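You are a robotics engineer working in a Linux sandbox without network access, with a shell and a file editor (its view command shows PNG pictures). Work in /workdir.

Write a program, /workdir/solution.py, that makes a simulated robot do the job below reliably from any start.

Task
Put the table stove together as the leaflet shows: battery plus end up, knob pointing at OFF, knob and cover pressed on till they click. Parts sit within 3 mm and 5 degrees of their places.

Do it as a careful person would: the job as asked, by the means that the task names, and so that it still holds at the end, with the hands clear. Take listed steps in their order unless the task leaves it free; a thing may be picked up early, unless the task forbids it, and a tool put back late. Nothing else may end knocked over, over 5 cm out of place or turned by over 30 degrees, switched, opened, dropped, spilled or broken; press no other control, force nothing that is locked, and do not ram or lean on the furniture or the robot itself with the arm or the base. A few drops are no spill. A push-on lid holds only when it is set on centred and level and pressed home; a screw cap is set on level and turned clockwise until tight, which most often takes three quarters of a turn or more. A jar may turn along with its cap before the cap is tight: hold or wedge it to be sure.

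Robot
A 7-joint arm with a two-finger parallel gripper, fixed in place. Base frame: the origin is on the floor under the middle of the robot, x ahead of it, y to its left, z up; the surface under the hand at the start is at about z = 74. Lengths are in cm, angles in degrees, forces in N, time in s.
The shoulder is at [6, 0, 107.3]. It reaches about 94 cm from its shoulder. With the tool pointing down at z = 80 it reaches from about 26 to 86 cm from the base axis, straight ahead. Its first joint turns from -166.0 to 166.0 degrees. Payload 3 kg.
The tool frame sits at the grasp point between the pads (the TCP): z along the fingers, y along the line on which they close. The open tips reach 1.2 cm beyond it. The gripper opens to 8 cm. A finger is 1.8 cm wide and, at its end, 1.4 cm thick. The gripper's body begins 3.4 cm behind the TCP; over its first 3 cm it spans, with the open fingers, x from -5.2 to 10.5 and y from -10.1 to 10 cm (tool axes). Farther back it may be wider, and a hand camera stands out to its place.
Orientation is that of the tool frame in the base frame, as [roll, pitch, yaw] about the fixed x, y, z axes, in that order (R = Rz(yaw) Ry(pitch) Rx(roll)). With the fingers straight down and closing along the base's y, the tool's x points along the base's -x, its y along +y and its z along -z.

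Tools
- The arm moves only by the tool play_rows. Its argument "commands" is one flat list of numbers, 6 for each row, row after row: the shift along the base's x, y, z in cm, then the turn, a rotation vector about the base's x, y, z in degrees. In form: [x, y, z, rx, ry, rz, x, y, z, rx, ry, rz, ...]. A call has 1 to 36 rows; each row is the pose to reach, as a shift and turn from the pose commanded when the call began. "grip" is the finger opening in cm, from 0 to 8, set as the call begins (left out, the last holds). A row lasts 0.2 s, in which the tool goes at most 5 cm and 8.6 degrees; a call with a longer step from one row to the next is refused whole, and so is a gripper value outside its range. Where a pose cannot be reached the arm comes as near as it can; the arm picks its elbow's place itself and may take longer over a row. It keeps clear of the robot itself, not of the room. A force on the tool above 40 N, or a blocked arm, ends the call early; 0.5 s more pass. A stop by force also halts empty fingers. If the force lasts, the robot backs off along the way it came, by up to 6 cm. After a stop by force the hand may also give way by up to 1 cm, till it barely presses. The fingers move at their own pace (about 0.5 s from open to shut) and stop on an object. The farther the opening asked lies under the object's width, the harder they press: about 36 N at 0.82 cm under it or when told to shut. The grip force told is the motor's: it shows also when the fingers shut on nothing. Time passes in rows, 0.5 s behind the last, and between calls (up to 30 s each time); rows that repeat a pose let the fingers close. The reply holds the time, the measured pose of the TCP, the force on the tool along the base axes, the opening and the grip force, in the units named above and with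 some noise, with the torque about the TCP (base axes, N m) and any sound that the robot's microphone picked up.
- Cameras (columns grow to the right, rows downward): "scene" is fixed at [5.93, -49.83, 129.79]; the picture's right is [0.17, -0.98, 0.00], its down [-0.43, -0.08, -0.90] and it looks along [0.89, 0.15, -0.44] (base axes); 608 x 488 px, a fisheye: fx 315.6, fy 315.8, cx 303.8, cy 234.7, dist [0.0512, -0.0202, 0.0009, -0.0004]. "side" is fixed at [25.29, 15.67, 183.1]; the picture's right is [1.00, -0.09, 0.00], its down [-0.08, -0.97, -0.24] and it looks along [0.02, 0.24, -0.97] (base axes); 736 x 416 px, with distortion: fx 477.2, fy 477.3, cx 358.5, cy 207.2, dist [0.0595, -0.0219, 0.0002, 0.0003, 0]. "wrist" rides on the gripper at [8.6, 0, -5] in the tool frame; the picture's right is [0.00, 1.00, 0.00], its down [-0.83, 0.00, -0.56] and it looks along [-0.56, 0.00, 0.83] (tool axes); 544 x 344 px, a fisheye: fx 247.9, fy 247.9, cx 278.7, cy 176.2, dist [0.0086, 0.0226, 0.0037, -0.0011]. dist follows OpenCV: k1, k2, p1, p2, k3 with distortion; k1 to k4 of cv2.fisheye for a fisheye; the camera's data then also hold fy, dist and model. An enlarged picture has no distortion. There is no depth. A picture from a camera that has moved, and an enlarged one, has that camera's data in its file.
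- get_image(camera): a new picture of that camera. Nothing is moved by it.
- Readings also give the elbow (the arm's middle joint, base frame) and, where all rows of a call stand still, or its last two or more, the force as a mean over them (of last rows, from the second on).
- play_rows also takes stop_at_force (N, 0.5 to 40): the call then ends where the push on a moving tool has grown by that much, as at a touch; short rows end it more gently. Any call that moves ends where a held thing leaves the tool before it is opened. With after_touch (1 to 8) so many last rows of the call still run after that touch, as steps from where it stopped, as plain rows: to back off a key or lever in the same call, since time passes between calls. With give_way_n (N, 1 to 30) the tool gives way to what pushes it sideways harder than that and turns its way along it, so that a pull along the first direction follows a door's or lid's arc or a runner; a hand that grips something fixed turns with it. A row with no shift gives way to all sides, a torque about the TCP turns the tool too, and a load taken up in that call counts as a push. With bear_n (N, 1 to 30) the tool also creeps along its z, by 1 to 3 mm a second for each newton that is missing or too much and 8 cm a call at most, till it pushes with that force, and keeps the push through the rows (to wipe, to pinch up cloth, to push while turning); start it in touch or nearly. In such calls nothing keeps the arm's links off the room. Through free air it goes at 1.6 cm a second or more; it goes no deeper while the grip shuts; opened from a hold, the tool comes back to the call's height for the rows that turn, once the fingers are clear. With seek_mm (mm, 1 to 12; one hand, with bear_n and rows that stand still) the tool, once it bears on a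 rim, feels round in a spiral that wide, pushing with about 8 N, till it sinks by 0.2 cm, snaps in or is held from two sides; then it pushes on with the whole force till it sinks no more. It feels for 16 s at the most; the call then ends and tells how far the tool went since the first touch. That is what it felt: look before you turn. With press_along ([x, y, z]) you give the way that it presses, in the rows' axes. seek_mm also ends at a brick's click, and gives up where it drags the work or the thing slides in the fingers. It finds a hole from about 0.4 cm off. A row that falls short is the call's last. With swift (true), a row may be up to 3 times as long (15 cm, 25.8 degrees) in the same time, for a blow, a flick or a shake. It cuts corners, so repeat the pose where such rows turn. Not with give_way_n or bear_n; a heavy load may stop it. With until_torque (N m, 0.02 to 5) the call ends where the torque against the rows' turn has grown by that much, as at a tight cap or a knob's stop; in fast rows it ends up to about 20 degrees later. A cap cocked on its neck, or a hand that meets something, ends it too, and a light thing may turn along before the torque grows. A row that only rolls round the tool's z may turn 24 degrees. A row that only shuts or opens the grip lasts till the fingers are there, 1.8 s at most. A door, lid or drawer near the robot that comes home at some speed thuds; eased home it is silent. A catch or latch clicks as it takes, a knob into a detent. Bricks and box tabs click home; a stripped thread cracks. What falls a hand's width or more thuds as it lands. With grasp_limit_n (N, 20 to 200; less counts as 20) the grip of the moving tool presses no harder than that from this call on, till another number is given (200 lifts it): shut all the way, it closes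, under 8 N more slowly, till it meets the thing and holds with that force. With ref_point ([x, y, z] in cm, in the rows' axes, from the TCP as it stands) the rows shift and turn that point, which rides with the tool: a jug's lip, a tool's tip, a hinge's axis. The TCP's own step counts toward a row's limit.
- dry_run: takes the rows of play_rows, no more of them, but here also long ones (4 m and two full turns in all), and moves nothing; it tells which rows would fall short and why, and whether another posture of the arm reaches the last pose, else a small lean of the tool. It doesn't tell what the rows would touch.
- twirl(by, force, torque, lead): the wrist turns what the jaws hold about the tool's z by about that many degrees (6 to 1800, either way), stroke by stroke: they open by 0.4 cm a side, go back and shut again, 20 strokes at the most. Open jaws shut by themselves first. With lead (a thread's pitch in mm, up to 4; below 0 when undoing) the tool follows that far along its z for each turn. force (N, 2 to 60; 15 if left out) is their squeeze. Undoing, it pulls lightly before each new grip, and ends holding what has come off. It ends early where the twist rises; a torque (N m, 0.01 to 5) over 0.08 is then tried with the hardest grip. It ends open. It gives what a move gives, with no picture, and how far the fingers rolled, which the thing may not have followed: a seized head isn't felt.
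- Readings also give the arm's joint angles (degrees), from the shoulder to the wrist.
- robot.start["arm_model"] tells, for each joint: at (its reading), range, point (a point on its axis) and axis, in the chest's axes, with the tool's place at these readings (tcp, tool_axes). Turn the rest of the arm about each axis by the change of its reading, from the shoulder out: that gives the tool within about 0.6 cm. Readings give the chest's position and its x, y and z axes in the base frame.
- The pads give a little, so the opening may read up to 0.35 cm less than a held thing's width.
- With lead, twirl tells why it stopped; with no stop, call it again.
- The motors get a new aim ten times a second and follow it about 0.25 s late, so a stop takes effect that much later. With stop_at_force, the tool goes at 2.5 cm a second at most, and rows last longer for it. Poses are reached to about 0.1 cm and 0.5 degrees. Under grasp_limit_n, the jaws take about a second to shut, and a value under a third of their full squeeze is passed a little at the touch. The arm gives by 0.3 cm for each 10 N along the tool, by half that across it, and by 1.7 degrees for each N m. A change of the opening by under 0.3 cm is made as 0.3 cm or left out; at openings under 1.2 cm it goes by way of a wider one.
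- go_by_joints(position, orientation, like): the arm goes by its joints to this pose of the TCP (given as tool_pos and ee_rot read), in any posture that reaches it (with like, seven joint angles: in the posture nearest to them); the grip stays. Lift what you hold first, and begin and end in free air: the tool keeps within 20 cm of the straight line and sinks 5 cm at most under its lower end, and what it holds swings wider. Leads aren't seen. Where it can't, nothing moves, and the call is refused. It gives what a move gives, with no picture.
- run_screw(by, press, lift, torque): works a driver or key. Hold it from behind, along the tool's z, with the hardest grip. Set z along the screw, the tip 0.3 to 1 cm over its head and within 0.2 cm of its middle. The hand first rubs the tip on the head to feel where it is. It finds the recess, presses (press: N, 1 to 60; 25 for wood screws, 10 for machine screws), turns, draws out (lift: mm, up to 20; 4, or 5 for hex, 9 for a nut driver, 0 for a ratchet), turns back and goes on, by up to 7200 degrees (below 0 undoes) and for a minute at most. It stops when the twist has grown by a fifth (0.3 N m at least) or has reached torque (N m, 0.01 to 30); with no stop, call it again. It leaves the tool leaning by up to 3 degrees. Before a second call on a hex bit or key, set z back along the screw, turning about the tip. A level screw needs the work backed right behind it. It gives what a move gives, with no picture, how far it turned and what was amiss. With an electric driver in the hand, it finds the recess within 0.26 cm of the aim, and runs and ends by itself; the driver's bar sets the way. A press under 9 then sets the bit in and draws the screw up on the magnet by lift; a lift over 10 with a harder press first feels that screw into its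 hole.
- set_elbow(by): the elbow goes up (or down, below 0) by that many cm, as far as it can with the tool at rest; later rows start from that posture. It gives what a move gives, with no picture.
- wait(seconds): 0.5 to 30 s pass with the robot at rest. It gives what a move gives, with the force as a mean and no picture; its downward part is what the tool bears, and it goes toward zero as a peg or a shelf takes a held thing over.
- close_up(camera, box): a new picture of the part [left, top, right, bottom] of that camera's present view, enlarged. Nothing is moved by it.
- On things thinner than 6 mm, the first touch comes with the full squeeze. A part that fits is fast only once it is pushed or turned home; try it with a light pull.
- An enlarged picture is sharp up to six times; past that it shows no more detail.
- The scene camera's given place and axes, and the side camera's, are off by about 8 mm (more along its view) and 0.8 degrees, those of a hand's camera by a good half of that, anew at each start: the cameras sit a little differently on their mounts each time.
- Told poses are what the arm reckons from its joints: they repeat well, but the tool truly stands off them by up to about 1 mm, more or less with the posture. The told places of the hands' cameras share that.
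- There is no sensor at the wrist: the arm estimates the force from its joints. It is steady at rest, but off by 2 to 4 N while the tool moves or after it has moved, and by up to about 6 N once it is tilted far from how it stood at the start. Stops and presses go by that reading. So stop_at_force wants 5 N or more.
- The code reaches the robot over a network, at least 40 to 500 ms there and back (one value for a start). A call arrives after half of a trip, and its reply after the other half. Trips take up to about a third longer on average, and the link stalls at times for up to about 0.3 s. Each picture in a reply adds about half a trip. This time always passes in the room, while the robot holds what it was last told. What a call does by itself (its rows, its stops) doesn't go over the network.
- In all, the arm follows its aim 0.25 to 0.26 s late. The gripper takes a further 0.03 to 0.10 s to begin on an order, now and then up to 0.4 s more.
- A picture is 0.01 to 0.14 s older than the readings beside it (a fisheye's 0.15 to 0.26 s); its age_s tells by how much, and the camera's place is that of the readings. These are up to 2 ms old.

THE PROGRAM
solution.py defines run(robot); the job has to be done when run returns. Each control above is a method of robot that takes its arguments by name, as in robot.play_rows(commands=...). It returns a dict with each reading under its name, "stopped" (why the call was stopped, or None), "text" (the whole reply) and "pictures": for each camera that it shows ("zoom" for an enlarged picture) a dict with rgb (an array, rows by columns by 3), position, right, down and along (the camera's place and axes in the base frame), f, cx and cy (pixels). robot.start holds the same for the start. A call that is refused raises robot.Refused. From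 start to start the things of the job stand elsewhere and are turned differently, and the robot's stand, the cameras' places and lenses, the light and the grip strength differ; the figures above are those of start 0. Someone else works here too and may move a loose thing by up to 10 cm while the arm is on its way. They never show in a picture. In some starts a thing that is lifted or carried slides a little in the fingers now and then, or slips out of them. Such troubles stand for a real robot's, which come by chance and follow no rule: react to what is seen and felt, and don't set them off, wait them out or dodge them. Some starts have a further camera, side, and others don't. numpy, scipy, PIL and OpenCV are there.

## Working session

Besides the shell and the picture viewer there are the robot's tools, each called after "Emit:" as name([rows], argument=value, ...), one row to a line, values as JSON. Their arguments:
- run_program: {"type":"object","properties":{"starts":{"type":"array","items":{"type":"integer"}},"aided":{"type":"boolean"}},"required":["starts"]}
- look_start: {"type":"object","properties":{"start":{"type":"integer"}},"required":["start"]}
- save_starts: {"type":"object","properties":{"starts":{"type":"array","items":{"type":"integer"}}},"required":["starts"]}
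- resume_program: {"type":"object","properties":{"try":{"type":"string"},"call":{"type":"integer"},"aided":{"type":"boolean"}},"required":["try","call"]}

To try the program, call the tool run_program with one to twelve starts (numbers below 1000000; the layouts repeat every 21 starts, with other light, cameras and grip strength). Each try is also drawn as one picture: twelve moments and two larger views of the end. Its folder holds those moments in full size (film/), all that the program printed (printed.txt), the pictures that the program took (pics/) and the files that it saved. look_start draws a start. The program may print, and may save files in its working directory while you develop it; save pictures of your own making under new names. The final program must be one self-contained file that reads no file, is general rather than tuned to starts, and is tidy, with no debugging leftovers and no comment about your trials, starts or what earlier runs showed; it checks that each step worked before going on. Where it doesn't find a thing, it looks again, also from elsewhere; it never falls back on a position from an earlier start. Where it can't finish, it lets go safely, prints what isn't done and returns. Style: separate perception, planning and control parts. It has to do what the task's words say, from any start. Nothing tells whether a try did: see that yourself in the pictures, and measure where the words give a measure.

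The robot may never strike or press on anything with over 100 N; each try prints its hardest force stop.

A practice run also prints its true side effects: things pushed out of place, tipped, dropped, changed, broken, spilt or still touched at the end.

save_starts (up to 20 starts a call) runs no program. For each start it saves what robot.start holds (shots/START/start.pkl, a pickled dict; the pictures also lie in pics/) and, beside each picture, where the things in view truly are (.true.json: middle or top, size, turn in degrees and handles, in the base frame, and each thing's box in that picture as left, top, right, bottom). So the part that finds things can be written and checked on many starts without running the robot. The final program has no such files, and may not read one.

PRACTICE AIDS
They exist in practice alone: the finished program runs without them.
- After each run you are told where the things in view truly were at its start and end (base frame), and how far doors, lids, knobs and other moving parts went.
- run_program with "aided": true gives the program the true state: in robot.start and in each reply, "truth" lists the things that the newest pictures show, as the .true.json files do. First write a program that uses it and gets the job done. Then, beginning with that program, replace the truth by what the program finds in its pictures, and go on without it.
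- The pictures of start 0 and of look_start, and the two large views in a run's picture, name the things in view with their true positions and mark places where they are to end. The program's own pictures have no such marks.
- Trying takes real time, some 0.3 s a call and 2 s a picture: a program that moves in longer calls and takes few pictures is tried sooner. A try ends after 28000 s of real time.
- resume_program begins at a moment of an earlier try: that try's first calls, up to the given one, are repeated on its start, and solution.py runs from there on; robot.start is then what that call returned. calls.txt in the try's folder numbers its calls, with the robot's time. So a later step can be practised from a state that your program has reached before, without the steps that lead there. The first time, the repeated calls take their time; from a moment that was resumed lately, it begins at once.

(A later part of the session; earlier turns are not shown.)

```bash
cd /workdir && ls dev dev/src && wc -l dev/src/*.py && cat dev/src/60*.py
```

```text
dev:
__pycache__
all.sh
build.sh
data.py
dims.py
e1.py
e2.py
e3.py
e4.py
ed.py
fit_parts.py
fit_parts2.py
fit_stove.py
fitlib.py
mont.py
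sm.sh
src
t.py
t10.py
t11.py
t12.py
t13.py
t14.py
t15.py
t16.py
t17.py
t18.py
t19.py
t2.py
t20.py
t21.py
t22.py
t23.py
t3.py
t4.py
t5.py
t6.py
t7.py
t8.py
t9.py
t_81.py
t_85.py
t_all.py
t_cal.py
t_col.py
t_fin.py
t_find.py
t_flip.py
t_hand.py
t_hand2.py
t_hunt.py
t_jump.py
t_k.py
t_leaf.py
t_lean.py
t_noway.py
t_pad.py
t_park.py
t_plan.py
t_tab.py
t_tip.py
tr.sh
truth.py
util.py
x_collect.py
x_debug.py
x_exp.py
x_opt.py
xlib.py

dev/src:
00_head.py
10_geometry.py
20_models.py
30_vision.py
40_search.py
45_camera.py
50_kinematics.py
55_steps.py
60_planner.py
70_arm.py
80_scout.py
90_job.py
    19 dev/src/00_head.py
   302 dev/src/10_geometry.py
   148 dev/src/20_models.py
   168 dev/src/30_vision.py
   456 dev/src/40_search.py
    95 dev/src/45_camera.py
    73 dev/src/50_kinematics.py
   176 dev/src/55_steps.py
   315 dev/src/60_planner.py
   122 dev/src/70_arm.py
   325 dev/src/80_scout.py
   258 dev/src/90_job.py
  2457 total
# ======================================================================================
# Planning, part 3: grasps, view points and ways that keep clear of everything
# ======================================================================================

LEAST_GAPS = np.array([0.07] * 2 + [0.2] * 2 + [0.25] * 6)
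EASY_GAPS = np.array([0.5] * 2 + [1.0] * 2 + [2.5] * 6)
NO_WAY = 1000.0
HOVER = 8.0


class Setback(Exception):
    """Something did not go as planned; the step may be tried again."""


class Impasse(Exception):
    """The job cannot be finished."""


@dataclass
class Landing:
    """The pose that a held part is to take, on a step's seat or on the table.

    The fingers open to opening when the part is short of that pose.
    """

    pose: np.ndarray
    opening: float
    short: float = 0.0
    step: Step = None


class Planner:
    def __init__(self, kinematics, world):
        self.kinematics, self.world = kinematics, world
        self.forget_setbacks()

    def forget_setbacks(self):
        """Till a step is done, failed tool poses are shunned, a bump makes wary and many setbacks make daring."""
        self.shunned, self.wary, self.setbacks = [], False, 0

    def room_gap(self, points):
        """How far points are from the table top, the wall and the robot's own column."""
        gaps = np.minimum(points[..., 2] - TABLE, self.kinematics.radius(points) - 12)
        table = self.world.table
        return np.minimum(gaps, table.half[0] - 1.5 - apply(inverse(table.pose), points)[..., 0]) if table else gaps

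    def room_gaps(self, tools, opening):
        """For each tool pose the gap between each box of the hand and the room."""
        corners = np.einsum("tij,bcj->tbci", tools[:, :3, :3], hand_corners(opening))
        return self.room_gap(corners + tools[:, None, None, :3, 3]).min(2)

    def hand_gaps(self, tool, opening, things):
        """The gap at each box of the hand: a row for the room and one for each thing close by."""
        boxes, back = hand_boxes(opening), inverse(tool)
        middles, halves = boxes.mean(2), np.ptp(boxes, axis=2) / 2
        corners = apply(tool, hand_corners(opening))
        rows = [self.room_gap(corners).min(1)]
        low, high = corners.min((0, 1)) - 3, corners.max((0, 1)) + 3
        for thing in things:
            if norm(thing.middle - np.clip(thing.middle, low, high)) < thing.shape.reach:
                skin = thing.skin(1.0 if thing.shape is LEAFLET else 0.45)
                skin = apply(back, skin[skin[:, 2] > low[2]])
                skin = skin[(abs(skin - (2.7, 0, -10)) < (11, 14.5, 14)).all(1)].astype(np.float32)
                if len(skin):
                    beyond = np.maximum(abs(skin[:, None] - np.float32(middles)) - np.float32(halves), 0)
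                    rows.append(np.sqrt(np.einsum("ijk,ijk->ij", beyond, beyond).min(0)) - (thing.shape is LEAFLET))
        return np.array(rows)

    def reach_costs(self, tools):
        """What speaks against each tool pose on the part of the arm's joints and links."""
        joints, room = self.kinematics.solve(tools)
        _, axes, places = self.kinematics.forward(joints)
        knuckles = places[:, 5:6] + axes[:, 5:6] * [[-6], [6]]
        links = np.concatenate([np.linspace(places[:, 3], places[:, 5], 6, axis=1), knuckles], 1)
        free = self.room_gap(links[:, 4:]).min(1) > 7
        skins = np.vstack([thing.skin(2.0) for thing in self.world.without(self.world.held)])
        free &= KDTree(skins).query(links, distance_upper_bound=9)[0].min(1) > 8
        folded = np.maximum(joints[:, 3] - 144, 0) / 8 + np.maximum(5 - joints[:, 5], 0) / 8
        return np.where(free & (room > 3), 3 * np.maximum(1 - room / 25, 0) ** 2 + folded ** 2, NO_WAY)

    def best_station(self, tools, opening, things, biases=0.0, bound=NO_WAY):
        """Of poses for the tool to come down to, the cost and the number of the best one under bound."""
        costs = 8 * abs(tools[:, 2, 1]) + abs(self.kinematics.roll(tools) + 20) / 400 + biases
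        costs += [5.0 * sum(is_near(tool, other, 3, 18) for other in self.shunned) ** 2 for tool in tools]
        costs[(tools[:, 2, 2] > -0.2) | (abs(tools[:, 2, 1]) > 0.72)] = NO_WAY
        costs[(self.room_gaps(tools, opening) < LEAST_GAPS).any(1)] = NO_WAY
        hovers, some, best = tools.copy(), costs < bound, (bound, None)
        hovers[:, :3, 3] += way_out(tools) * HOVER
        if some.any():
            costs[some] += self.reach_costs(np.concatenate([tools[some], hovers[some]])).reshape(2, -1).max(0)
        for number in np.argsort(costs):
            crowding = 0.0
            for share in (0, 0.25, 0.55, 1):
                if costs[number] + crowding < best[0]:
                    gaps = self.hand_gaps(blend(tools[number], hovers[number], share), opening, things)
                    squeeze = (np.maximum(1 - gaps / EASY_GAPS, 0) ** 3).max(1).sum() * 3
                    crowding = max(crowding, squeeze if (gaps >= LEAST_GAPS).all() else NO_WAY)
            if costs[number] + crowding < best[0]:
                best = costs[number] + crowding, number
        return best

    def seat(self, step):
        return self.world.get(step.base).pose @ step.seat

    def free_seats(self, part, reach=np.inf):
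        """The seats within reach of a part on which no other part of its kind stands."""
        twins = [other.pose for other in self.world.certain(part).things if other.shape is part.shape]
        poses = {step: self.seat(step) for step in SEATS if step.shape is part.shape}
        return [step for step, pose in poses.items() if not any(is_near(twin, pose, 1, 181) for twin in twins)
                and norm((apply(pose, part.shape.middle) - part.middle)[:2]) < reach]

    def seating(self, part, grip, steps, bound=NO_WAY):
        """The cost of bringing a held part to one of some seats, and how to (None if there is no way under bound)."""
        others, best = self.world.without(part), (bound, None)
        for step, short, play in product(steps, (0, 0.35, 0.7, 1.6, 2.6), (0.45, 0.2)):
            extra, opening = 6 * short / step.depth + 2 * (play < 0.3), spread_for(grip.width, play)
            if short <= max(step.depth - 0.45, 0) and extra < best[0]:
                poses = equivalents(part.shape, self.seat(step))
                tools = raised(poses @ grip.tool, short + 0.1)
                cost, number = self.best_station(tools, opening, others, extra, best[0])
                if number is not None:
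                    best = cost, Landing(poses[number], opening, short, step)
        return best

    def prospects(self, part, poses):
        """What speaks against each of some resting poses, turned about the vertical, for a grip from the part's top."""
        choices = [grip for grip in grips_for(replace(part, pose=poses[0])) if grip.cost < RISKY]
        choices = sorted(choices, key=lambda grip: grip.cost + 40 * max(grip.tool[2, 2] + 0.65, 0))[:12]
        tools, opening = np.array([grip.tool for grip in choices]), max(grip.opening(0.4) for grip in choices)
        return [self.best_station(pose @ tools, opening, self.world.without(part), bound=12)[0] for pose in poses]

    def parking(self, part, grip, place, bound=NO_WAY):
        """Like seating, for setting a part down at a place on the table, upright or at least easy to take."""
        held, tools = inverse(grip.tool), PITCHED.copy()
        poses = tools @ held
        leans, falls = tumbles(part.shape, poses)
        tools[:, :2, 3] -= (poses @ (*part.shape.middle, 1))[:, :2]
        tools[:, 2, 3] -= (poses[:, 2, :3] @ part.shape.hull.T).min(1) + poses[:, 2, 3]
        some, opening = slice(100, 235, 3), spread_for(grip.width, 0.9)
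        tools = np.array([shifted(spin @ tools[some], place) for spin in SPINS[::2]])
        biases, others = (leans / 6 + 3 * falls)[some], self.world.without(part)
        number = self.best_station(raised(np.concatenate(tools), 0.1), opening, others, np.tile(biases, 12), bound)[1]
        if number is None:
            return bound, None
        tools, bias = tools[:, number % len(biases)], biases[number % len(biases)]
        biases = np.add(bias, self.prospects(part, tools @ held))
        cost, number = self.best_station(raised(tools, 0.1), opening, others, biases, bound)
        return cost, None if number is None else Landing(tools[number] @ held, opening)

    def free_place(self, part):
        """A place on the table with much room round it, well within reach and not far from the part."""
        places = self.world.table.places(2.0, 8)
        taken = KDTree(np.vstack([thing.skin(1.0)[:, :2] for thing in self.world.without(part)]))
        worth = np.minimum(taken.query(places[:, :2])[0], 17) + np.minimum(self.world.table.inset(places), 14)
        worth -= np.maximum(abs(self.kinematics.radius(places) - 52) - 10, 0) / 2
        return places[(worth - norm(places - part.middle, axis=1) / 25).argmax()]

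    def destinations(self, part, step):
        """Where a part may go and what that detour costs: to its own seat, or for a better grip elsewhere."""
        return [(0, self.seating, [step]), (25, self.seating, self.free_seats(part)),
                (35, self.parking, self.free_place(part))]

    def landing(self, part, grip, step):
        """Where to take a held part, or None."""
        best = NO_WAY, None
        for detour, plan, goal in self.destinations(part, step):
            if detour < best[0]:
                cost, landing = plan(part, grip, goal, best[0] - detour)
                best = (cost + detour, landing) if landing else best
        return best[1]

    def takings(self, part, choices):
        """For each of the grips that there is room for: its cost, itself, the part's matching pose, the opening."""
        poses, options = equivalents(part.shape, part.pose), []
        for grip in (grip for grip in choices if grip.cost < RISKY or self.setbacks > 4):
            best, tools = (NO_WAY,), poses @ grip.approach
            for play, extra in ((0.9, 0), (0.4, 1), (0.2, 3)):
                opening = grip.opening(play)
                cost, number = self.best_station(tools, opening, self.world.things, extra + grip.cost, best[0])
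                if number is not None:
                    best = cost, grip, poses[number], opening
            if best[0] < NO_WAY:
                options.append(best)
        return sorted(options, key=lambda option: option[0])

    def grasp(self, part, step):
        """The grip, the part's matching pose and the opening that serve best to bring it on its way, or None."""
        options = self.takings(part, grips_for(part)) or self.takings(part, askew_grips(part))
        best = NO_WAY, None
        for detour, plan, goal in self.destinations(part, step):
            for cost, *option in options:
                if cost + detour < best[0]:
                    more, landing = plan(part, option[0], goal, best[0] - cost - detour)
                    best = (cost + detour + more, option) if landing else best
        return best[1]

    def touching(self, part, spots, biases=0.0):
        """A tool pose in which the shut fingers stand on one of some spots on a part."""
        choices = grips(0, 0, headings=range(0, 360, 15))
        tools = np.array([shifted(grip.tool, spot) for spot in spots for grip in choices])
        biases = np.add.outer(np.zeros(len(spots)) + biases, [2 * grip.cost for grip in choices]).ravel()
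        number = self.best_station(tools, 0, self.world.without(part), biases)[1]
        if number is None:
            raise Setback(f"there is no room for the fingers at the {part.shape.name}")
        return tools[number]

    def dragging(self, part):
        """Two tool poses between which the shut fingers, standing on a part, draw it into the open."""
        skin, others, weight = part.skin(0.45), self.world.without(part), apply(part.pose, WEIGHTS[part.shape])
        points = [weight, *(weight + share * (point - weight) for point in thinned(skin, 7) for share in (0.5, 0.9))]
        spots = np.array([skin[(skin[:, 2] - norm((skin - point)[:, :2], axis=1) / 2).argmax()] for point in points])
        start = self.touching(part, spots, norm(spots - weight, axis=1))
        walls = np.vstack([thing.skin(0.6) for thing in others])
        walls, options = KDTree(walls[walls[:, 2] > skin[:, 2].min() + 0.15, :2]), []
        for way in circle(1, 0, 0.26)[1]:
            shifts = way * np.arange(9)[:, None]
            gaps = walls.query((skin + shifts[:, None])[..., :2], distance_upper_bound=8)[0].clip(0, 8)
            levels = self.world.supported(weight + 1.3 * shifts)[:, 2]
            for shift, gap, level in zip(shifts[1:], gaps[1:], levels[1:]):
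                falls = level != levels[0] or self.world.table.inset(weight + shift) < 5
                bumps = gap.min() < min(gaps[0].min(), 0.6)
                if falls or bumps or (self.hand_gaps(shifted(start, shift), 0, others) < LEAST_GAPS).any():
                    break
                options.append((gap.mean() - self.reach_costs([shifted(start, shift)])[0], shifted(start, shift)))
        if not options:
            raise Setback(f"there is no room to take the {part.shape.name}")
        return start, best_first(options)[0][1]

    def unloading(self, part, tool):
        """The tool's pose, moved to a free place and as far down as the hand can go."""
        place = self.free_place(part)
        goal = frame(turn=Z * (self.kinematics.azimuth(place) - self.kinematics.azimuth(tool[:3, 3]))) @ tool
        goal[:3, 3] = place
        return raised(goal, 0.3 - self.room_gaps(goal[None], 8).min())

    def view_point(self, points, distance, mount, earlier):
        """A tool pose from which the camera sees the points, from another side than the earlier views."""
        target, tools, biases = points.mean(0), [], []
        things = self.world.without(self.world.held)
        for extra, swing, pitch in lattice((0, 8, 16), span(160, 20), (-25, -10, 10, 25)):
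            tool = tool_pose((0, 0, 0), self.kinematics.azimuth(target) + swing, pitch)
            tools.append(shifted(tool, target - apply(tool @ mount, Z * (distance + extra))))
            apart = min([norm((tool @ mount)[:3, 2] - unit(target - view.eye)) for view in earlier], default=1)
            biases.append(extra / 8 + abs(swing) / 90 + abs(pitch + 10) / 30 + 10 * max(0.55 - apart, 0))
        costs, best = self.reach_costs(np.array(tools)) + biases, (NO_WAY, None)
        for number in np.argsort(costs):
            if costs[number] < best[0] and self.hand_gaps(tools[number], 8, things).min() > 2.5:
                eye = (tools[number] @ mount)[:3, 3]
                cost = costs[number] + 6 * np.any([thing.hides(points, eye) for thing in things], axis=0).mean()
                best = (cost, tools[number]) if cost < best[0] else best
        if best[1] is None:
            raise Setback("there is no place to look from")
        return best[1]

    def hub(self, pose, height):
        """A tool pose between the robot and the given one, where the hand has room to turn."""
        return tool_pose(self.kinematics.place(self.kinematics.azimuth(pose[:3, 3]), 46, height), heading_of(pose))

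    def route(self, start, end, opening):
        """The way to end, if need be by way of places where the hand has room to turn."""
        body = hand_skin(round(opening, 1))
        if self.world.held:
            body = np.vstack([body, apply(inverse(start), self.world.held.skin(0.6))])
        for stops in ([start, end], [start, self.hub(start, TABLE + 25), self.hub(end, TABLE + 25), end]):
            legs = [self.way(*ends, body, opening) for ends in zip(stops, stops[1:])]
            if all(leg is not None for leg in legs):
                return np.concatenate(legs)
        raise Setback("there is no clear way")

    def way(self, start, end, body, opening):
        """Tool poses up from start and across to end, or to above end where things close by are tall.

        A part is carried low and away from the table's edges. The empty hand, which goes fast,
        stays over everything that someone might have pushed into its way.
        """
        load = self.world.held
        things = self.world.without(load)
        under = Relief(things, 2)
        around = Relief([thing for thing in things if thing.shape is not LEAFLET], 12)
        aside = unit(np.cross(Z, (end - start)[:3, 3])) * min(norm((end - start)[:2, 3]) / 25, 1)
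        options = []
        for bow in span(20, 5):
            tools = self.crossing(start, end, TABLE, bow * aside)
            tools[:, 2, 3] = 0
            points = [apply(tool, body) for tool in tools]
            heights = np.array([(under.at(some) - some[:, 2]).max() for some in points])
            if not load or self.wary:
                hang = np.array([-some[:, 2].min() for some in points])
                heights = np.maximum(heights, np.maximum(around.at(tools[:, :3, 3]), TABLE + 4) + hang)
            heights = np.array([start[2, 3], *(heights + 1.5), end[2, 3]])
            heights = np.max([heights[:-2], heights[1:-1], heights[2:]], axis=0)
            tools[:, 2, 3] = np.minimum(np.maximum.accumulate(heights), np.maximum.accumulate(heights[::-1])[::-1])
            brink = np.maximum(1 - self.world.table.inset(tools[:, :3, 3]) / 15, 0).mean() if load else 0
            if self.room_gaps(tools[1:], opening).min() > 0.2:
                options.append((-tools[:, 2, 3].mean() - abs(bow) / 8 - 12 * brink, tools))
        for _, tools in best_first(options):
            if (self.reach_costs(tools)[2:] < NO_WAY).all():
                return tools
        return None

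    def crossing(self, start, end, height, bow):
        """Poses from over start to over end, no lower than height, bulging sideways by bow."""
        kinematics, ends = self.kinematics, np.array([start, end])
        rolls, places = kinematics.roll(ends), np.maximum(ends[:, :3, 3], (-np.inf, -np.inf, height))
        leans = [frame(turn=-Z * heading_of(pose)) @ pose for pose in ends]
        length, turn = norm(places[1] - places[0]) + norm(bow), max(np.ptp(rolls), norm(turn_between(*leans)))
        tools = []
        for share in np.linspace(0, 1, int(max(length / 2.5, turn / 6)) + 2):
            place = places[0] + share * (places[1] - places[0]) + 4 * share * (1 - share) * bow
            heading = kinematics.azimuth(place) - rolls[0] - share * (rolls[1] - rolls[0])
            tools.append(frame(turn=Z * heading) @ blend(*leans, share))
            tools[-1][:3, 3] = place
        return np.array(tools)
```

```bash
cd /workdir && cat dev/src/55*.py dev/t_park.py dev/ed.py
```

```text
# ======================================================================================
# Planning, part 2: the leaflet's steps and the ways to hold each part
# ======================================================================================


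@dataclass(eq=False)
class Step:
    """A part and its seat in the frame of a base; it enters the seat depth above its end."""

    shape: Shape
    seat: np.ndarray
    depth: float
    pressed: bool = False
    clicks: bool = False
    topples: bool = False
    base: Shape = STOVE


STEPS = [
    Step(IGNITER, raised(frame(SPARK_SOCKET), 0.4), 1.4),
    Step(PROBE, raised(frame(PROBE_SOCKET), 0.4), 1.4),
    Step(HEAD, frame(Z * 0.4), 1.6),
    Step(PAN, frame(), 0.4),
    Step(RING, frame(Z * 3.8), 1.2),
    Step(CAP, frame(Z * 3.8), 1.2, pressed=True),
    *(Step(FIN, pose, 1.58, topples=True) for pose in SLOTS),
    Step(BATTERY, raised(frame(WELL), -3.8), 5.2, pressed=True),
    Step(COVER, frame(WELL), 1.4, pressed=True, clicks=True),
    Step(KNOB, raised(frame(STEM, Z * 90), 0.2), 1.1, pressed=True, clicks=True),
]

# All seats that a part can stand on, for instance to be gripped anew.
SEATS = STEPS + [Step(FIN, pose, 1.4, base=STAND) for pose in HOLDERS]
SEATS += [replace(step, seat=step.seat @ frame(turn=Z * 180)) for step in SEATS if step.shape is FIN]


def spread_for(width, play):
    """The opening that leaves play at each side of a part."""
    return float(np.clip(width + 2 * play, 1.5, 8))


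@dataclass(eq=False)
class Grip:
    """The tool's pose in the frame of a part, the part's width there, and what speaks against it.

    For a shallow grip the fingertips go on down till they touch what the part lies on.
    A hand that comes askew, by a motion given in its own frame, turns the part as it closes.
    """

    tool: np.ndarray
    width: float
    cost: float
    shallow: bool = False
    skew: np.ndarray = field(default_factory=frame)

    @property
    def approach(self):
        return self.tool @ self.skew

    def opening(self, play):
        return spread_for(self.width, play + norm(turn_between(self.tool, self.approach)) / 45)


def grips(tips, width, cost=0.0, at=(0, 0), headings=(0,)):
    """Grips from above at several pitches, with the fingertips reaching down to the height tips."""
    found = []
    for pitch in range(-40, 31, 10):
        height = tips + 1.2 * np.cos(np.radians(pitch)) + 0.9 * abs(np.sin(np.radians(pitch)))
        found += [Grip(tool_pose((*at, height), heading, pitch), width, cost + abs(pitch) / 25)
                  for heading in headings]
    return found


GRIPS = {
    IGNITER: grips(1.75, 1.2) + grips(3.85, 0.24, 4),
    PROBE: grips(1.75, 1.2) + grips(3.8, 0.6, 4),
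    HEAD: grips(1.9, 5.4) + grips(3.55, 2.8, 2),
    PAN: grips(0.8, 0.3, 0, (7.29, 0), (90, -90)) + grips(1.15, 0.3, 1, (7.29, 0), (90, -90)),
    RING: grips(0.25, 5.8),
    CAP: grips(1.42, 2.4),
    FIN: grips(5.55, 6.6, 0, (2.1, 0), (90, -90)) + grips(5.0, 0.5, 8, (0.3, 0), (0, 180)),
    BATTERY: grips(4.6, 3.3),
    COVER: grips(0.9, 5.0),
    KNOB: grips(0.25, 4.0, headings=range(0, 360, 15)),
}

# Where a fallen part can be pinched: a point, the closing line (None: any diameter), width and cost.
# A pinch on a taper is risky, as the part may shoot out of it.
RISKY = 50
PINCHES = {
    IGNITER: [(Z * 2.4, None, 1.2, 0), (Z * 2.9, None, 1.2, 0.3), (Z * 2.25, Z, 4.5, 4)],
    PROBE: [(Z * 2.4, None, 1.2, 0), (Z * 2.9, None, 1.2, 0.3), (Z * 2.4, Z, 4.8, 4)],
    HEAD: [(Z * 2.75, None, 5.4, 0), (Z * 4.1, None, 2.8, 2), (Z * 0.7, None, 2.15, 2), (Z * 2.3, Z, 4.6, 4)],
    PAN: [],
    RING: [(Z * 0.55, None, 5.8, 0)],
    CAP: [(Z * 1.65, None, 2.4, 0), (Z * 0.5, None, 1.05, 2), (Z * 1.18, Z, 2.35, 4)],
    FIN: [((0, 0, 4.4), X, 2.4, 0), ((2.1, 0, 6.65), X, 6.6, 1.5), ((0, 0, 2.5), X, 2.4, 1), ((0, 0, 0.9), X, 2.4, 2),
          ((0.3, 0, 3.7), Z, 7.4, 3), ((3, 0, 6.7), Z, 1.4, RISKY), ((4.5, 0, 6.8), Z, 1.05, RISKY + 4),
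          ((0, 0, 6.5), Y, 0.5, 4), ((4.3, 0, 6.9), Y, 0.5, 4), ((0, 0, 3.5), Y, 0.5, 4), ((0, 0, 0.9), Y, 0.5, 4)],
    BATTERY: [(Z * 4.0, None, 3.3, 0), (Z * 5.0, None, 3.3, 0.5), (Z * 2.5, None, 3.3, 0), (Z * 1.2, None, 3.3, 0.5),
              (Z * 3.07, Z, 6.15, 4)],
    COVER: [(Z * 1.8, None, 5.0, 0)],
    KNOB: [(Z * 0.65, None, 4.0, 0), (Z * 1.8, X, 4.0, 0.5), (Z * 2.1, Y, 0.94, 2)],
}
PAD = lattice(np.linspace(-0.9, 0.9, 37), [0], np.linspace(-0.6, 1.2, 37))
SPINS = [frame(turn=Z * angle) for angle in range(0, 360, 15)]
PITCHED = np.array([tool_pose((0, 0, 0), 0, pitch) for pitch in range(-180, 180)])


def equivalents(shape, pose):
    """The poses in which a part looks as it does in this one."""
    return np.array([pose @ spin for spin in SPINS] if is_round(shape) else [pose])


def way_out(tool):
    """The steepest direction in which open fingers can leave a part."""
    return unit(Z - tool[..., :3, 1] * tool[..., 2:3, 1])


def grips_for(part):
    """The usual grips, and for a part that is not upright those that suit the way it lies."""
    found = list(GRIPS[part.shape])
    if not is_round(part.shape) and 2 < lean_of(part.pose) <= 12:
        slants = np.degrees([np.arcsin((part.pose @ grip.tool)[2, 1]) for grip in found])
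        found += [replace(grip, skew=frame(turn=X * slant), cost=grip.cost + 5) for grip, slant in zip(found, slants)]
    for point, line, width, cost in PINCHES[part.shape] if lean_of(part.pose) > 12 else ():
        line = unit(np.cross(part.pose[:3, 2] + X * 1e-6, Z)) if line is None else part.pose[:3, :3] @ line
        up = unit(Z - line * line[2])
        for side, pitch, depth in lattice((1, -1), range(-60, 46, 5), (1.2, 0.8, 0.48, 0)) if up[2] > 0.7 else ():
            tool = np.eye(4)
            tool[:3, :3] = np.column_stack([np.cross(up, line * side), line * side, -up])
            tool = tool @ frame(turn=-Y * pitch)
            pad = apply(tool, PAD)
            spot = pad[abs(pad @ up - (pad @ up).min() - depth) < 0.06].mean(0)
            tool = inverse(part.pose) @ shifted(tool, apply(part.pose, point) - spot)
            found.append(Grip(tool, width, cost + 0.4 / max(depth, 0.16) + (pitch / 45) ** 2, depth == 0))
    return found


def askew_grips(part):
    """Grips for a tight place: at a slant for a part that stands, with a twist for one that lies."""
    if lean_of(part.pose) <= 12:
        return [replace(grip, tool=frame(turn=Z * spin) @ grip.tool, skew=frame(turn=X * slant),
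                        cost=grip.cost + abs(slant) / 10)
                for grip in GRIPS[part.shape] if is_round(part.shape) and grip.cost < 2
                for spin, slant in lattice((0, 5, 10), span(20, 10))]
    found = []
    for grip in grips_for(part):
        up = (part.pose @ grip.tool)[2, :3]
        found += [replace(grip, skew=frame(Z, up * twist) @ frame(-Z), cost=grip.cost + abs(twist) / 8)
                  for twist in (-36, -24, -12, 12, 24, 36) if grip.width < 3.5 and up[2] < -0.85]
    return found


def tumbles(shape, poses):
    """How a part tumbles when it is let go on the table in each of a full circle of poses, a degree apart.

    Returns for each the lean at which it is likely to come to rest, and how far its weight sinks.
    """
    heights = (poses[:, 2, :3] @ (WEIGHTS[shape] - shape.hull).T).max(1)
    rests = heights <= np.minimum(np.roll(heights, 1), np.roll(heights, -1))
    around = (np.arange(360)[:, None] + np.arange(-180, 180)) % 360
    level = heights[around[:, 178:183]].max(1, keepdims=True)
    valleys = np.cumsum(heights[around] > level, axis=1)
    reached = rests[around] & (valleys == valleys[:, 180:181])
    leans = (lean_of(poses)[around] * reached).max(1)
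    return leans[around[:, 176:185]].mean(1), heights - np.where(reached, heights[around], level).min(1)


def offset_from(part, seat):
    """How far a part's foot or middle is from where it would be on its seat, and how far it is turned."""
    pose = inverse(seat) @ part.pose
    distance = max(norm(apply(pose, point) - point) for point in (np.zeros(3), part.shape.middle))
    return distance, lean_of(pose) if is_round(part.shape) else norm(turn_between(np.eye(4), pose))


from data import *
import sys
np.set_printoptions(precision=2,suppress=True,linewidth=200)
for a in sys.argv[1:]:
    run,n=a.split(':')
    W,P,part,step=fallen(run,int(n))
    for k in range(4):
        t=time.time(); g=P.grasp(part,step)
        if not g: print(a,'none'); break
        part.pose=g[1]; t1=time.time(); l=P.landing(part,g[0],step)
        print(a,k,part.shape.name,part.middle,round(lean_of(part.pose)),'w',g[0].width,'tilt',round(180-lean_of(g[0].tool)),'->',l.step and (l.step.base.name,l.step is step),round(lean_of(l.pose)),f'{t1-t:.0f}s {time.time()-t1:.0f}s',flush=True)
        if l.step is step: break
        part.pose=l.pose
def sub(f,a,b):
    f='/workdir/dev/'+(f if '.' in f else __import__('glob').glob(f'src/{f}*',root_dir='/workdir/dev')[0]); s=open(f).read(); assert a in s,(f,a); open(f,'w').write(s.replace(a,b,1))
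def between(f,a,b,new):
    f='/workdir/dev/'+(f if '.' in f else __import__('glob').glob(f'src/{f}*',root_dir='/workdir/dev')[0]); s=open(f).read(); i=s.index(a); j=s.index(b,i+1) if b else len(s); open(f,'w').write(s[:i]+new+s[j:])
```

```bash
cd /workdir && cat dev/src/70*.py dev/src/90*.py
```

```text
# ======================================================================================
# Control: moving the arm and working the fingers
# ======================================================================================

GIVE = 0.03  # cm that the arm yields for each newton


def subdivided(poses, shift, turn):
    """The poses after the first, with more between them so that no step is longer than given."""
    steps = []
    for start, end in zip(poses, poses[1:]):
        count = int(max(norm(end[:3, 3] - start[:3, 3]) / shift, norm(turn_between(start, end)) / turn)) + 1
        steps += [blend(start, end, (i + 1) / count) for i in range(count)]
    return steps


class Arm:
    """Moves the tool through absolute poses, keeps the newest readings and minds the held part."""

    def __init__(self, robot, world):
        self.robot, self.world = robot, world
        self.sounds = ""
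        self.note(robot.start)
        self.aim = self.tool

    def note(self, reply):
        tool = frame(reply["tool_pos"])
        tool[:3, :3] = Rotation.from_euler("xyz", reply["ee_rot"], degrees=True).as_matrix()
        if self.world.held:
            self.world.held.pose = tool @ inverse(self.tool) @ self.world.held.pose
        self.tool, self.opening, self.force = tool, reply["gripper_width"], np.array(reply["force"])
        self.swivel = abs(reply["joint angles"][2])
        self.sounds += str(reply.get("heard") or "")

    def check_hold(self):
        if self.world.held and self.opening < 0.06:
            raise Setback(f"the {self.world.lose().shape.name} slipped out of the fingers")

    def play(self, poses, **options):
        """One call of rows. Returns why it was stopped, or None."""
        rows = [[*(pose[:3, 3] - self.aim[:3, 3]), *turn_between(self.aim, pose)] for pose in poses]
        reply = self.robot.play_rows(commands=np.round(rows, 4).ravel().tolist(), **options)
        self.note(reply)
        stopped = reply["stopped"] or next((key for key in reply if key.startswith("out of reach")), None)
        if stopped and "row's line" in stopped:
            self.aim = self.stop_on([self.aim, *poses])
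        else:
            self.aim = self.tool if stopped or "bear_n" in options else poses[-1]
        self.check_hold()
        return stopped

    def stop_on(self, path):
        """The commanded pose after a stop: on the path, as far along as the tool got."""
        poses = np.array(subdivided(path, 0.04, 0.2))
        gaps = norm((poses - self.tool) * (10, 10, 10, 1), axis=(1, 2))
        return poses[gaps.argmin()] if gaps.min() < 0.8 else self.tool

    def follow(self, poses, pace=4.0, rest=0, **options):
        rows = subdivided([self.aim, *poses], pace, 7.5)
        rows += rows[-1:] * rest
        for first in range(0, len(rows), 22):
            stopped = self.play(rows[first:first + 22], **options)
            if stopped:
                return stopped
        return None

    def go(self, poses, pace=4.0, **options):
        """Follows poses through free air."""
        stopped = self.follow(poses, pace, rest=3, **options)
        if stopped or not is_near(self.tool, poses[-1], 0.5, 2.5):
            self.aim = self.tool
            raise Setback(f"the arm did not get through ({stopped or 'it fell short'})")

    def close_in(self, *poses):
        """Goes gently through poses close by, and takes out what the tool then misses of the last."""
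        self.go(poses, 0.5, stop_at_force=8)
        miss = (poses[-1] - self.tool)[:3, 3]
        if norm(miss) > 0.1:
            self.aim = shifted(self.aim, -0.6 * miss)
            self.go(poses[-1:])

    def lower(self, depth, force, pace=0.12):
        """Goes straight down by depth, or till it meets that much force; tells whether it met anything."""
        before = self.force[2]
        stopped = self.follow([raised(self.aim, -depth)], pace, stop_at_force=force)
        return bool(stopped) or self.force[2] - before > max(0.6 * force, 6)

    def feel_in(self):
        """Lets a part that stands on the rim of its hole feel its way in."""
        self.play([self.aim] * 4, bear_n=10, seek_mm=3, press_along=[0, 0, -1])

    def ease(self, gap=0.0):
        """Takes the load off what the tool stands on."""
        self.follow([raised(self.aim, gap + GIVE * max(self.force[2] - 2, 0))], 0.3, rest=1)

    def withdraw(self, distance):
        self.follow([shifted(self.aim, way_out(self.aim) * distance)], 1.0, rest=3)

    def rise_to(self, height):
        self.follow([raised(self.aim, max(height - self.aim[2, 3], 0))], rest=3)

    def raise_elbow(self):
        self.note(self.robot.set_elbow(by=30))
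        self.check_hold()

    def change_posture(self, pose, joints):
        """Goes by the joints to a pose in free air, in the posture nearest to the given one."""
        angles = Rotation.from_matrix(pose[:3, :3]).as_euler("xyz", degrees=True)
        with suppress(self.robot.Refused):
            self.note(self.robot.go_by_joints(
                position=pose[:3, 3].tolist(), orientation=angles.tolist(), like=joints.tolist()))
        self.aim = self.tool
        self.check_hold()

    def wait(self, seconds=0.5):
        self.note(self.robot.wait(seconds=seconds))
        self.check_hold()

    def set_fingers(self, opening):
        self.play([self.aim] * 4, grip=opening)


# ======================================================================================
# The job
# ======================================================================================

ATTEMPTS = 14
TOUCH, PUSH = 7, 26
SURELY_SEATED, SEATED = (0.2, 2.5), (0.26, 3.0)


class Job:
    def __init__(self, robot):
        self.world = World()
        self.arm = Arm(robot, self.world)
        self.planner = Planner(Kinematics(robot.start), self.world)
        self.scout = Scout(self.arm, Camera(robot, self.arm), self.planner, self.world)
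        self.fitted = {}
        self.pressed = set()

    def grip(self):
        """How the held part is held."""
        return Grip(inverse(self.world.held.pose) @ self.arm.tool, self.arm.opening + 0.1, 0)

    def reach_for(self, part, grip, opening):
        """Brings the open fingers round a part, looking at it from above and again from there."""
        arm, scout = self.arm, self.scout

        def goal(height):
            tool = part.pose @ grip.approach
            return shifted(tool, way_out(tool) * height)

        self.planner.shunned.append(goal(0))
        scout.travel(goal(HOVER))
        arm.set_fingers(opening)
        scout.look_before_touching(part)
        spare = 0.16 * grip.shallow
        arm.close_in(goal(HOVER), goal(spare))
        scout.look_at(part)
        if not is_near(arm.tool, goal(spare), 0.2, 3):
            arm.close_in(goal(spare))
        if grip.shallow and arm.lower(0.7, 5, 0.06):
            arm.ease(0.05)

    def drag(self, part):
        """Draws a part that the open fingers cannot get round to where there is more room."""
        arm = self.arm
        try:
            start, end = self.planner.dragging(part)
            self.scout.travel(raised(start, HOVER))
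            self.scout.look_before_touching(part)
            arm.set_fingers(0)
            self.planner.shunned.append(start)
            arm.close_in(raised(start, HOVER), raised(start, 0.4))
            arm.lower(0.9, 5, 0.06)
            pressing = raised(arm.aim, -0.2)
            arm.follow([pressing, shifted(pressing, (end - start)[:3, 3])], 0.4, 2, stop_at_force=20)
            arm.withdraw(HOVER)
        finally:
            self.world.doubt(part)

    def pick(self, part, grip, pose, opening):
        arm, part.pose = self.arm, pose
        try:
            self.reach_for(part, grip, opening)
            arm.set_fingers(0)
            if arm.opening < 0.06 or abs(arm.opening + 0.1 - grip.width) > 0.45:
                arm.set_fingers(opening)
                raise Setback(f"the fingers missed the {part.shape.name}")
        except Setback:
            if not self.world.doubtful:
                self.world.doubt(part)
            raise
        self.planner.shunned.pop()
        part.pose = part.pose @ grip.approach @ inverse(grip.tool)
        part.pose = shifted(part.pose, arm.tool[:3, 1] * (inverse(part.pose @ grip.tool) @ arm.tool)[1, 3])
        self.world.held = part
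        self.pressed.discard(part)
        arm.go([raised(arm.aim, 1.8)], 0.5)

    def release(self, opening):
        self.world.held = None
        self.arm.ease()
        self.arm.set_fingers(opening)
        self.arm.withdraw(HOVER)

    def set_down(self, goal, opening):
        """Lowers the held part onto the table and lets go of it."""
        arm, part = self.arm, self.world.held
        self.scout.travel(raised(goal, HOVER))
        self.scout.look_before_touching(part)
        self.planner.shunned.append(goal)
        arm.lower((arm.aim - goal)[2, 3] + 0.1, 5, 0.2)
        self.release(opening)

    def unload(self):
        """Sets the held part down on a free place, however it hangs in the fingers."""
        self.set_down(self.planner.unloading(self.world.held, self.arm.aim), spread_for(self.arm.opening, 1.0))

    def sink(self, gap, landing):
        """Lowers the held part into its seat, which gap() tells the way to; tells whether it got well in.

        A part that could topple off the rim feels its way in only after lining it up by sight has failed.
        """
        arm, step = self.arm, landing.step
        end, enough = landing.short or -0.7, landing.short + (0.45 if step.clicks else 0.22)
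        touched = arm.lower(gap() - end, TOUCH, max(0.13, step.depth / 20))
        if touched and gap() > enough:
            touched = arm.lower(gap() - end, TOUCH + 3)
        if touched and gap() > max(step.depth - 0.25, enough):
            if step.topples and len(self.planner.shunned) < 2:
                return False
            arm.feel_in()
        for force, entered in ((13, -1), (16, -1), (21, 0.4), (PUSH, 0.4)):
            if touched and enough < gap() < step.depth - entered:
                touched = arm.lower(gap() - end, force)
        return gap() < max(step.depth - 0.4, 0.25) and (touched or landing.short > 0)

    def insert(self, part, landing):
        """Brings the held part over a seat, lines it up by sight and lowers it home."""
        arm, scout, step = self.arm, self.scout, landing.step
        base = self.world.get(step.base)
        seat = inverse(base.pose) @ landing.pose

        def goal(height):
            return raised(base.pose @ seat @ self.grip().tool, height)

        def gap():
            return (part.pose - base.pose @ seat)[2, 3]

        scout.travel(goal(step.depth + 1.8))
        self.planner.shunned.append(goal(landing.short))
        for _ in range(2):
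            scout.look_at_seat(step)
            if not scout.look_in_hand() or not is_near(arm.tool, goal(gap()), 1.5, 8):
                raise Setback(f"the {part.shape.name} has shifted in the fingers")
            arm.close_in(goal(gap()), goal(step.depth + 0.45))
        arm.sounds = ""
        if not self.sink(gap, landing):
            raise Setback(f"the {part.shape.name} did not find its seat")
        self.planner.shunned.pop()
        if step.clicks:
            arm.lower(1.3, PUSH, 0.06)
            if "snap" in arm.sounds or "click" in arm.sounds:
                self.pressed.add(part)
        self.release(landing.opening)
        part.pose = base.pose @ seat

    def put(self, part, step):
        """Takes the held part to its seat, or elsewhere if it has to be gripped anew."""
        landing = self.scout.look_in_hand() and self.planner.landing(part, self.grip(), step)
        if not landing:
            self.unload()
        elif landing.step:
            self.insert(part, landing)
        else:
            self.set_down(landing.pose @ self.grip().tool, landing.opening)
        if not landing or landing.step is not step:
            self.world.doubt(part)

    def press(self, part, step):
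        """Presses a part home with the shut fingers; tells whether it went all the way down."""
        arm, stove = self.arm, self.world.get(STOVE)
        height = max((part.pose - self.planner.seat(step))[2, 3], 0) + 0.6
        top = apply(self.planner.seat(step), Z * part.shape.hull[:, 2].max())
        goal = inverse(stove.pose) @ self.planner.touching(part, [top])
        self.scout.travel(raised(stove.pose @ goal, HOVER))
        self.scout.look_at_seat(step)
        arm.set_fingers(0)
        arm.close_in(raised(stove.pose @ goal, HOVER), raised(stove.pose @ goal, height))
        touched = arm.lower(height + 0.5, TOUCH) and arm.lower(height + 0.7, PUSH, 0.06)
        home = touched and abs((arm.tool - stove.pose @ goal)[2, 3]) < 0.3
        arm.withdraw(HOVER)
        arm.set_fingers(8)
        return home

    def within(self, limits, part, step):
        return np.less(offset_from(part, self.planner.seat(step)), limits).all()

    def sits(self, part, step):
        """Checks that a part is on its seat, and presses it home if it is of that kind.

        One look is enough only for a steady part that went in smoothly.
        """
        if self.within(SEATED, part, step) and part not in self.scout.measured:
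            glance = not self.planner.setbacks and not step.topples and self.scout.look_on_seat(part)
            if not (glance and self.within(SURELY_SEATED, part, step)):
                self.scout.find_again(part)
        miss = (part.pose - self.planner.seat(step))[:3, 3]
        centred = norm(miss[:2]) < 0.4 and self.within((step.depth, 8), part, step)
        proud = miss[2] > 0.14 and part not in self.pressed
        if step.pressed and centred and (proud or not self.is_home(part, step)):
            if self.press(part, step):
                self.pressed.add(part)
            self.scout.find_again(part)
        return self.is_home(part, step)

    def is_home(self, part, step):
        return self.within(SEATED, part, step) and (part in self.pressed or not step.clicks)

    def complete(self, step, part):
        """Works on one step till its part is seen to sit on its seat; tells whether that went smoothly."""
        self.planner.forget_setbacks()
        for _ in range(ATTEMPTS):
            try:
                self.scout.clear_doubts()
                if not self.world.held:
                    if self.sits(part, step):
                        self.fitted[step] = part
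                        return not self.planner.setbacks
                    grasp = self.planner.grasp(part, step)
                    if not grasp:
                        self.drag(part)
                        raise Setback(f"the {part.shape.name} had to be drawn into the open")
                    self.pick(part, *grasp)
                self.put(part, step)
            except Setback as setback:
                print(f"Trying again: {setback}.")
                self.planner.setbacks += 1
                with suppress(Setback):
                    self.arm.withdraw(np.clip(TABLE + 20 - self.arm.aim[2, 3], 0, 4))
        raise Impasse(f"the {part.shape.name} could not be fitted")

    def review(self):
        """Looks again at the fitted parts that a knock can topple, and sets them right if need be."""
        standing = {step: part for step, part in self.fitted.items() if step.topples}
        seen = self.scout.look_over(list(standing.values())) if standing else []
        for step, part in standing.items():
            if not (part in seen and self.within(SURELY_SEATED, part, step)):
                self.world.doubt(self.fitted.pop(step))
                self.complete(step, part)

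    def assemble(self):
        self.scout.survey()
        for step in STEPS:
            spare = self.world.without(*self.fitted.values())
            smooth = self.complete(step, next(thing for thing in spare if thing.shape is step.shape))
            if not smooth or step is STEPS[-1]:
                self.review()

    def leave(self):
        """Lets go of what is held and takes the hand up and away."""
        try:
            if self.world.held:
                self.unload()
        except Setback:
            self.arm.lower(self.arm.aim[2, 3] - TABLE - 2, 5, 0.3)
            self.release(8)
        self.arm.rise_to(TABLE + 24)


def run(robot):
    job = Job(robot)
    try:
        job.assemble()
        print("The stove is put together.")
    except (Setback, Impasse, robot.Refused) as reason:
        missing = ", ".join(step.shape.name for step in STEPS if step not in job.fitted)
        print(f"Not finished: {reason}. Not fitted: {missing}.")
    job.leave()
```

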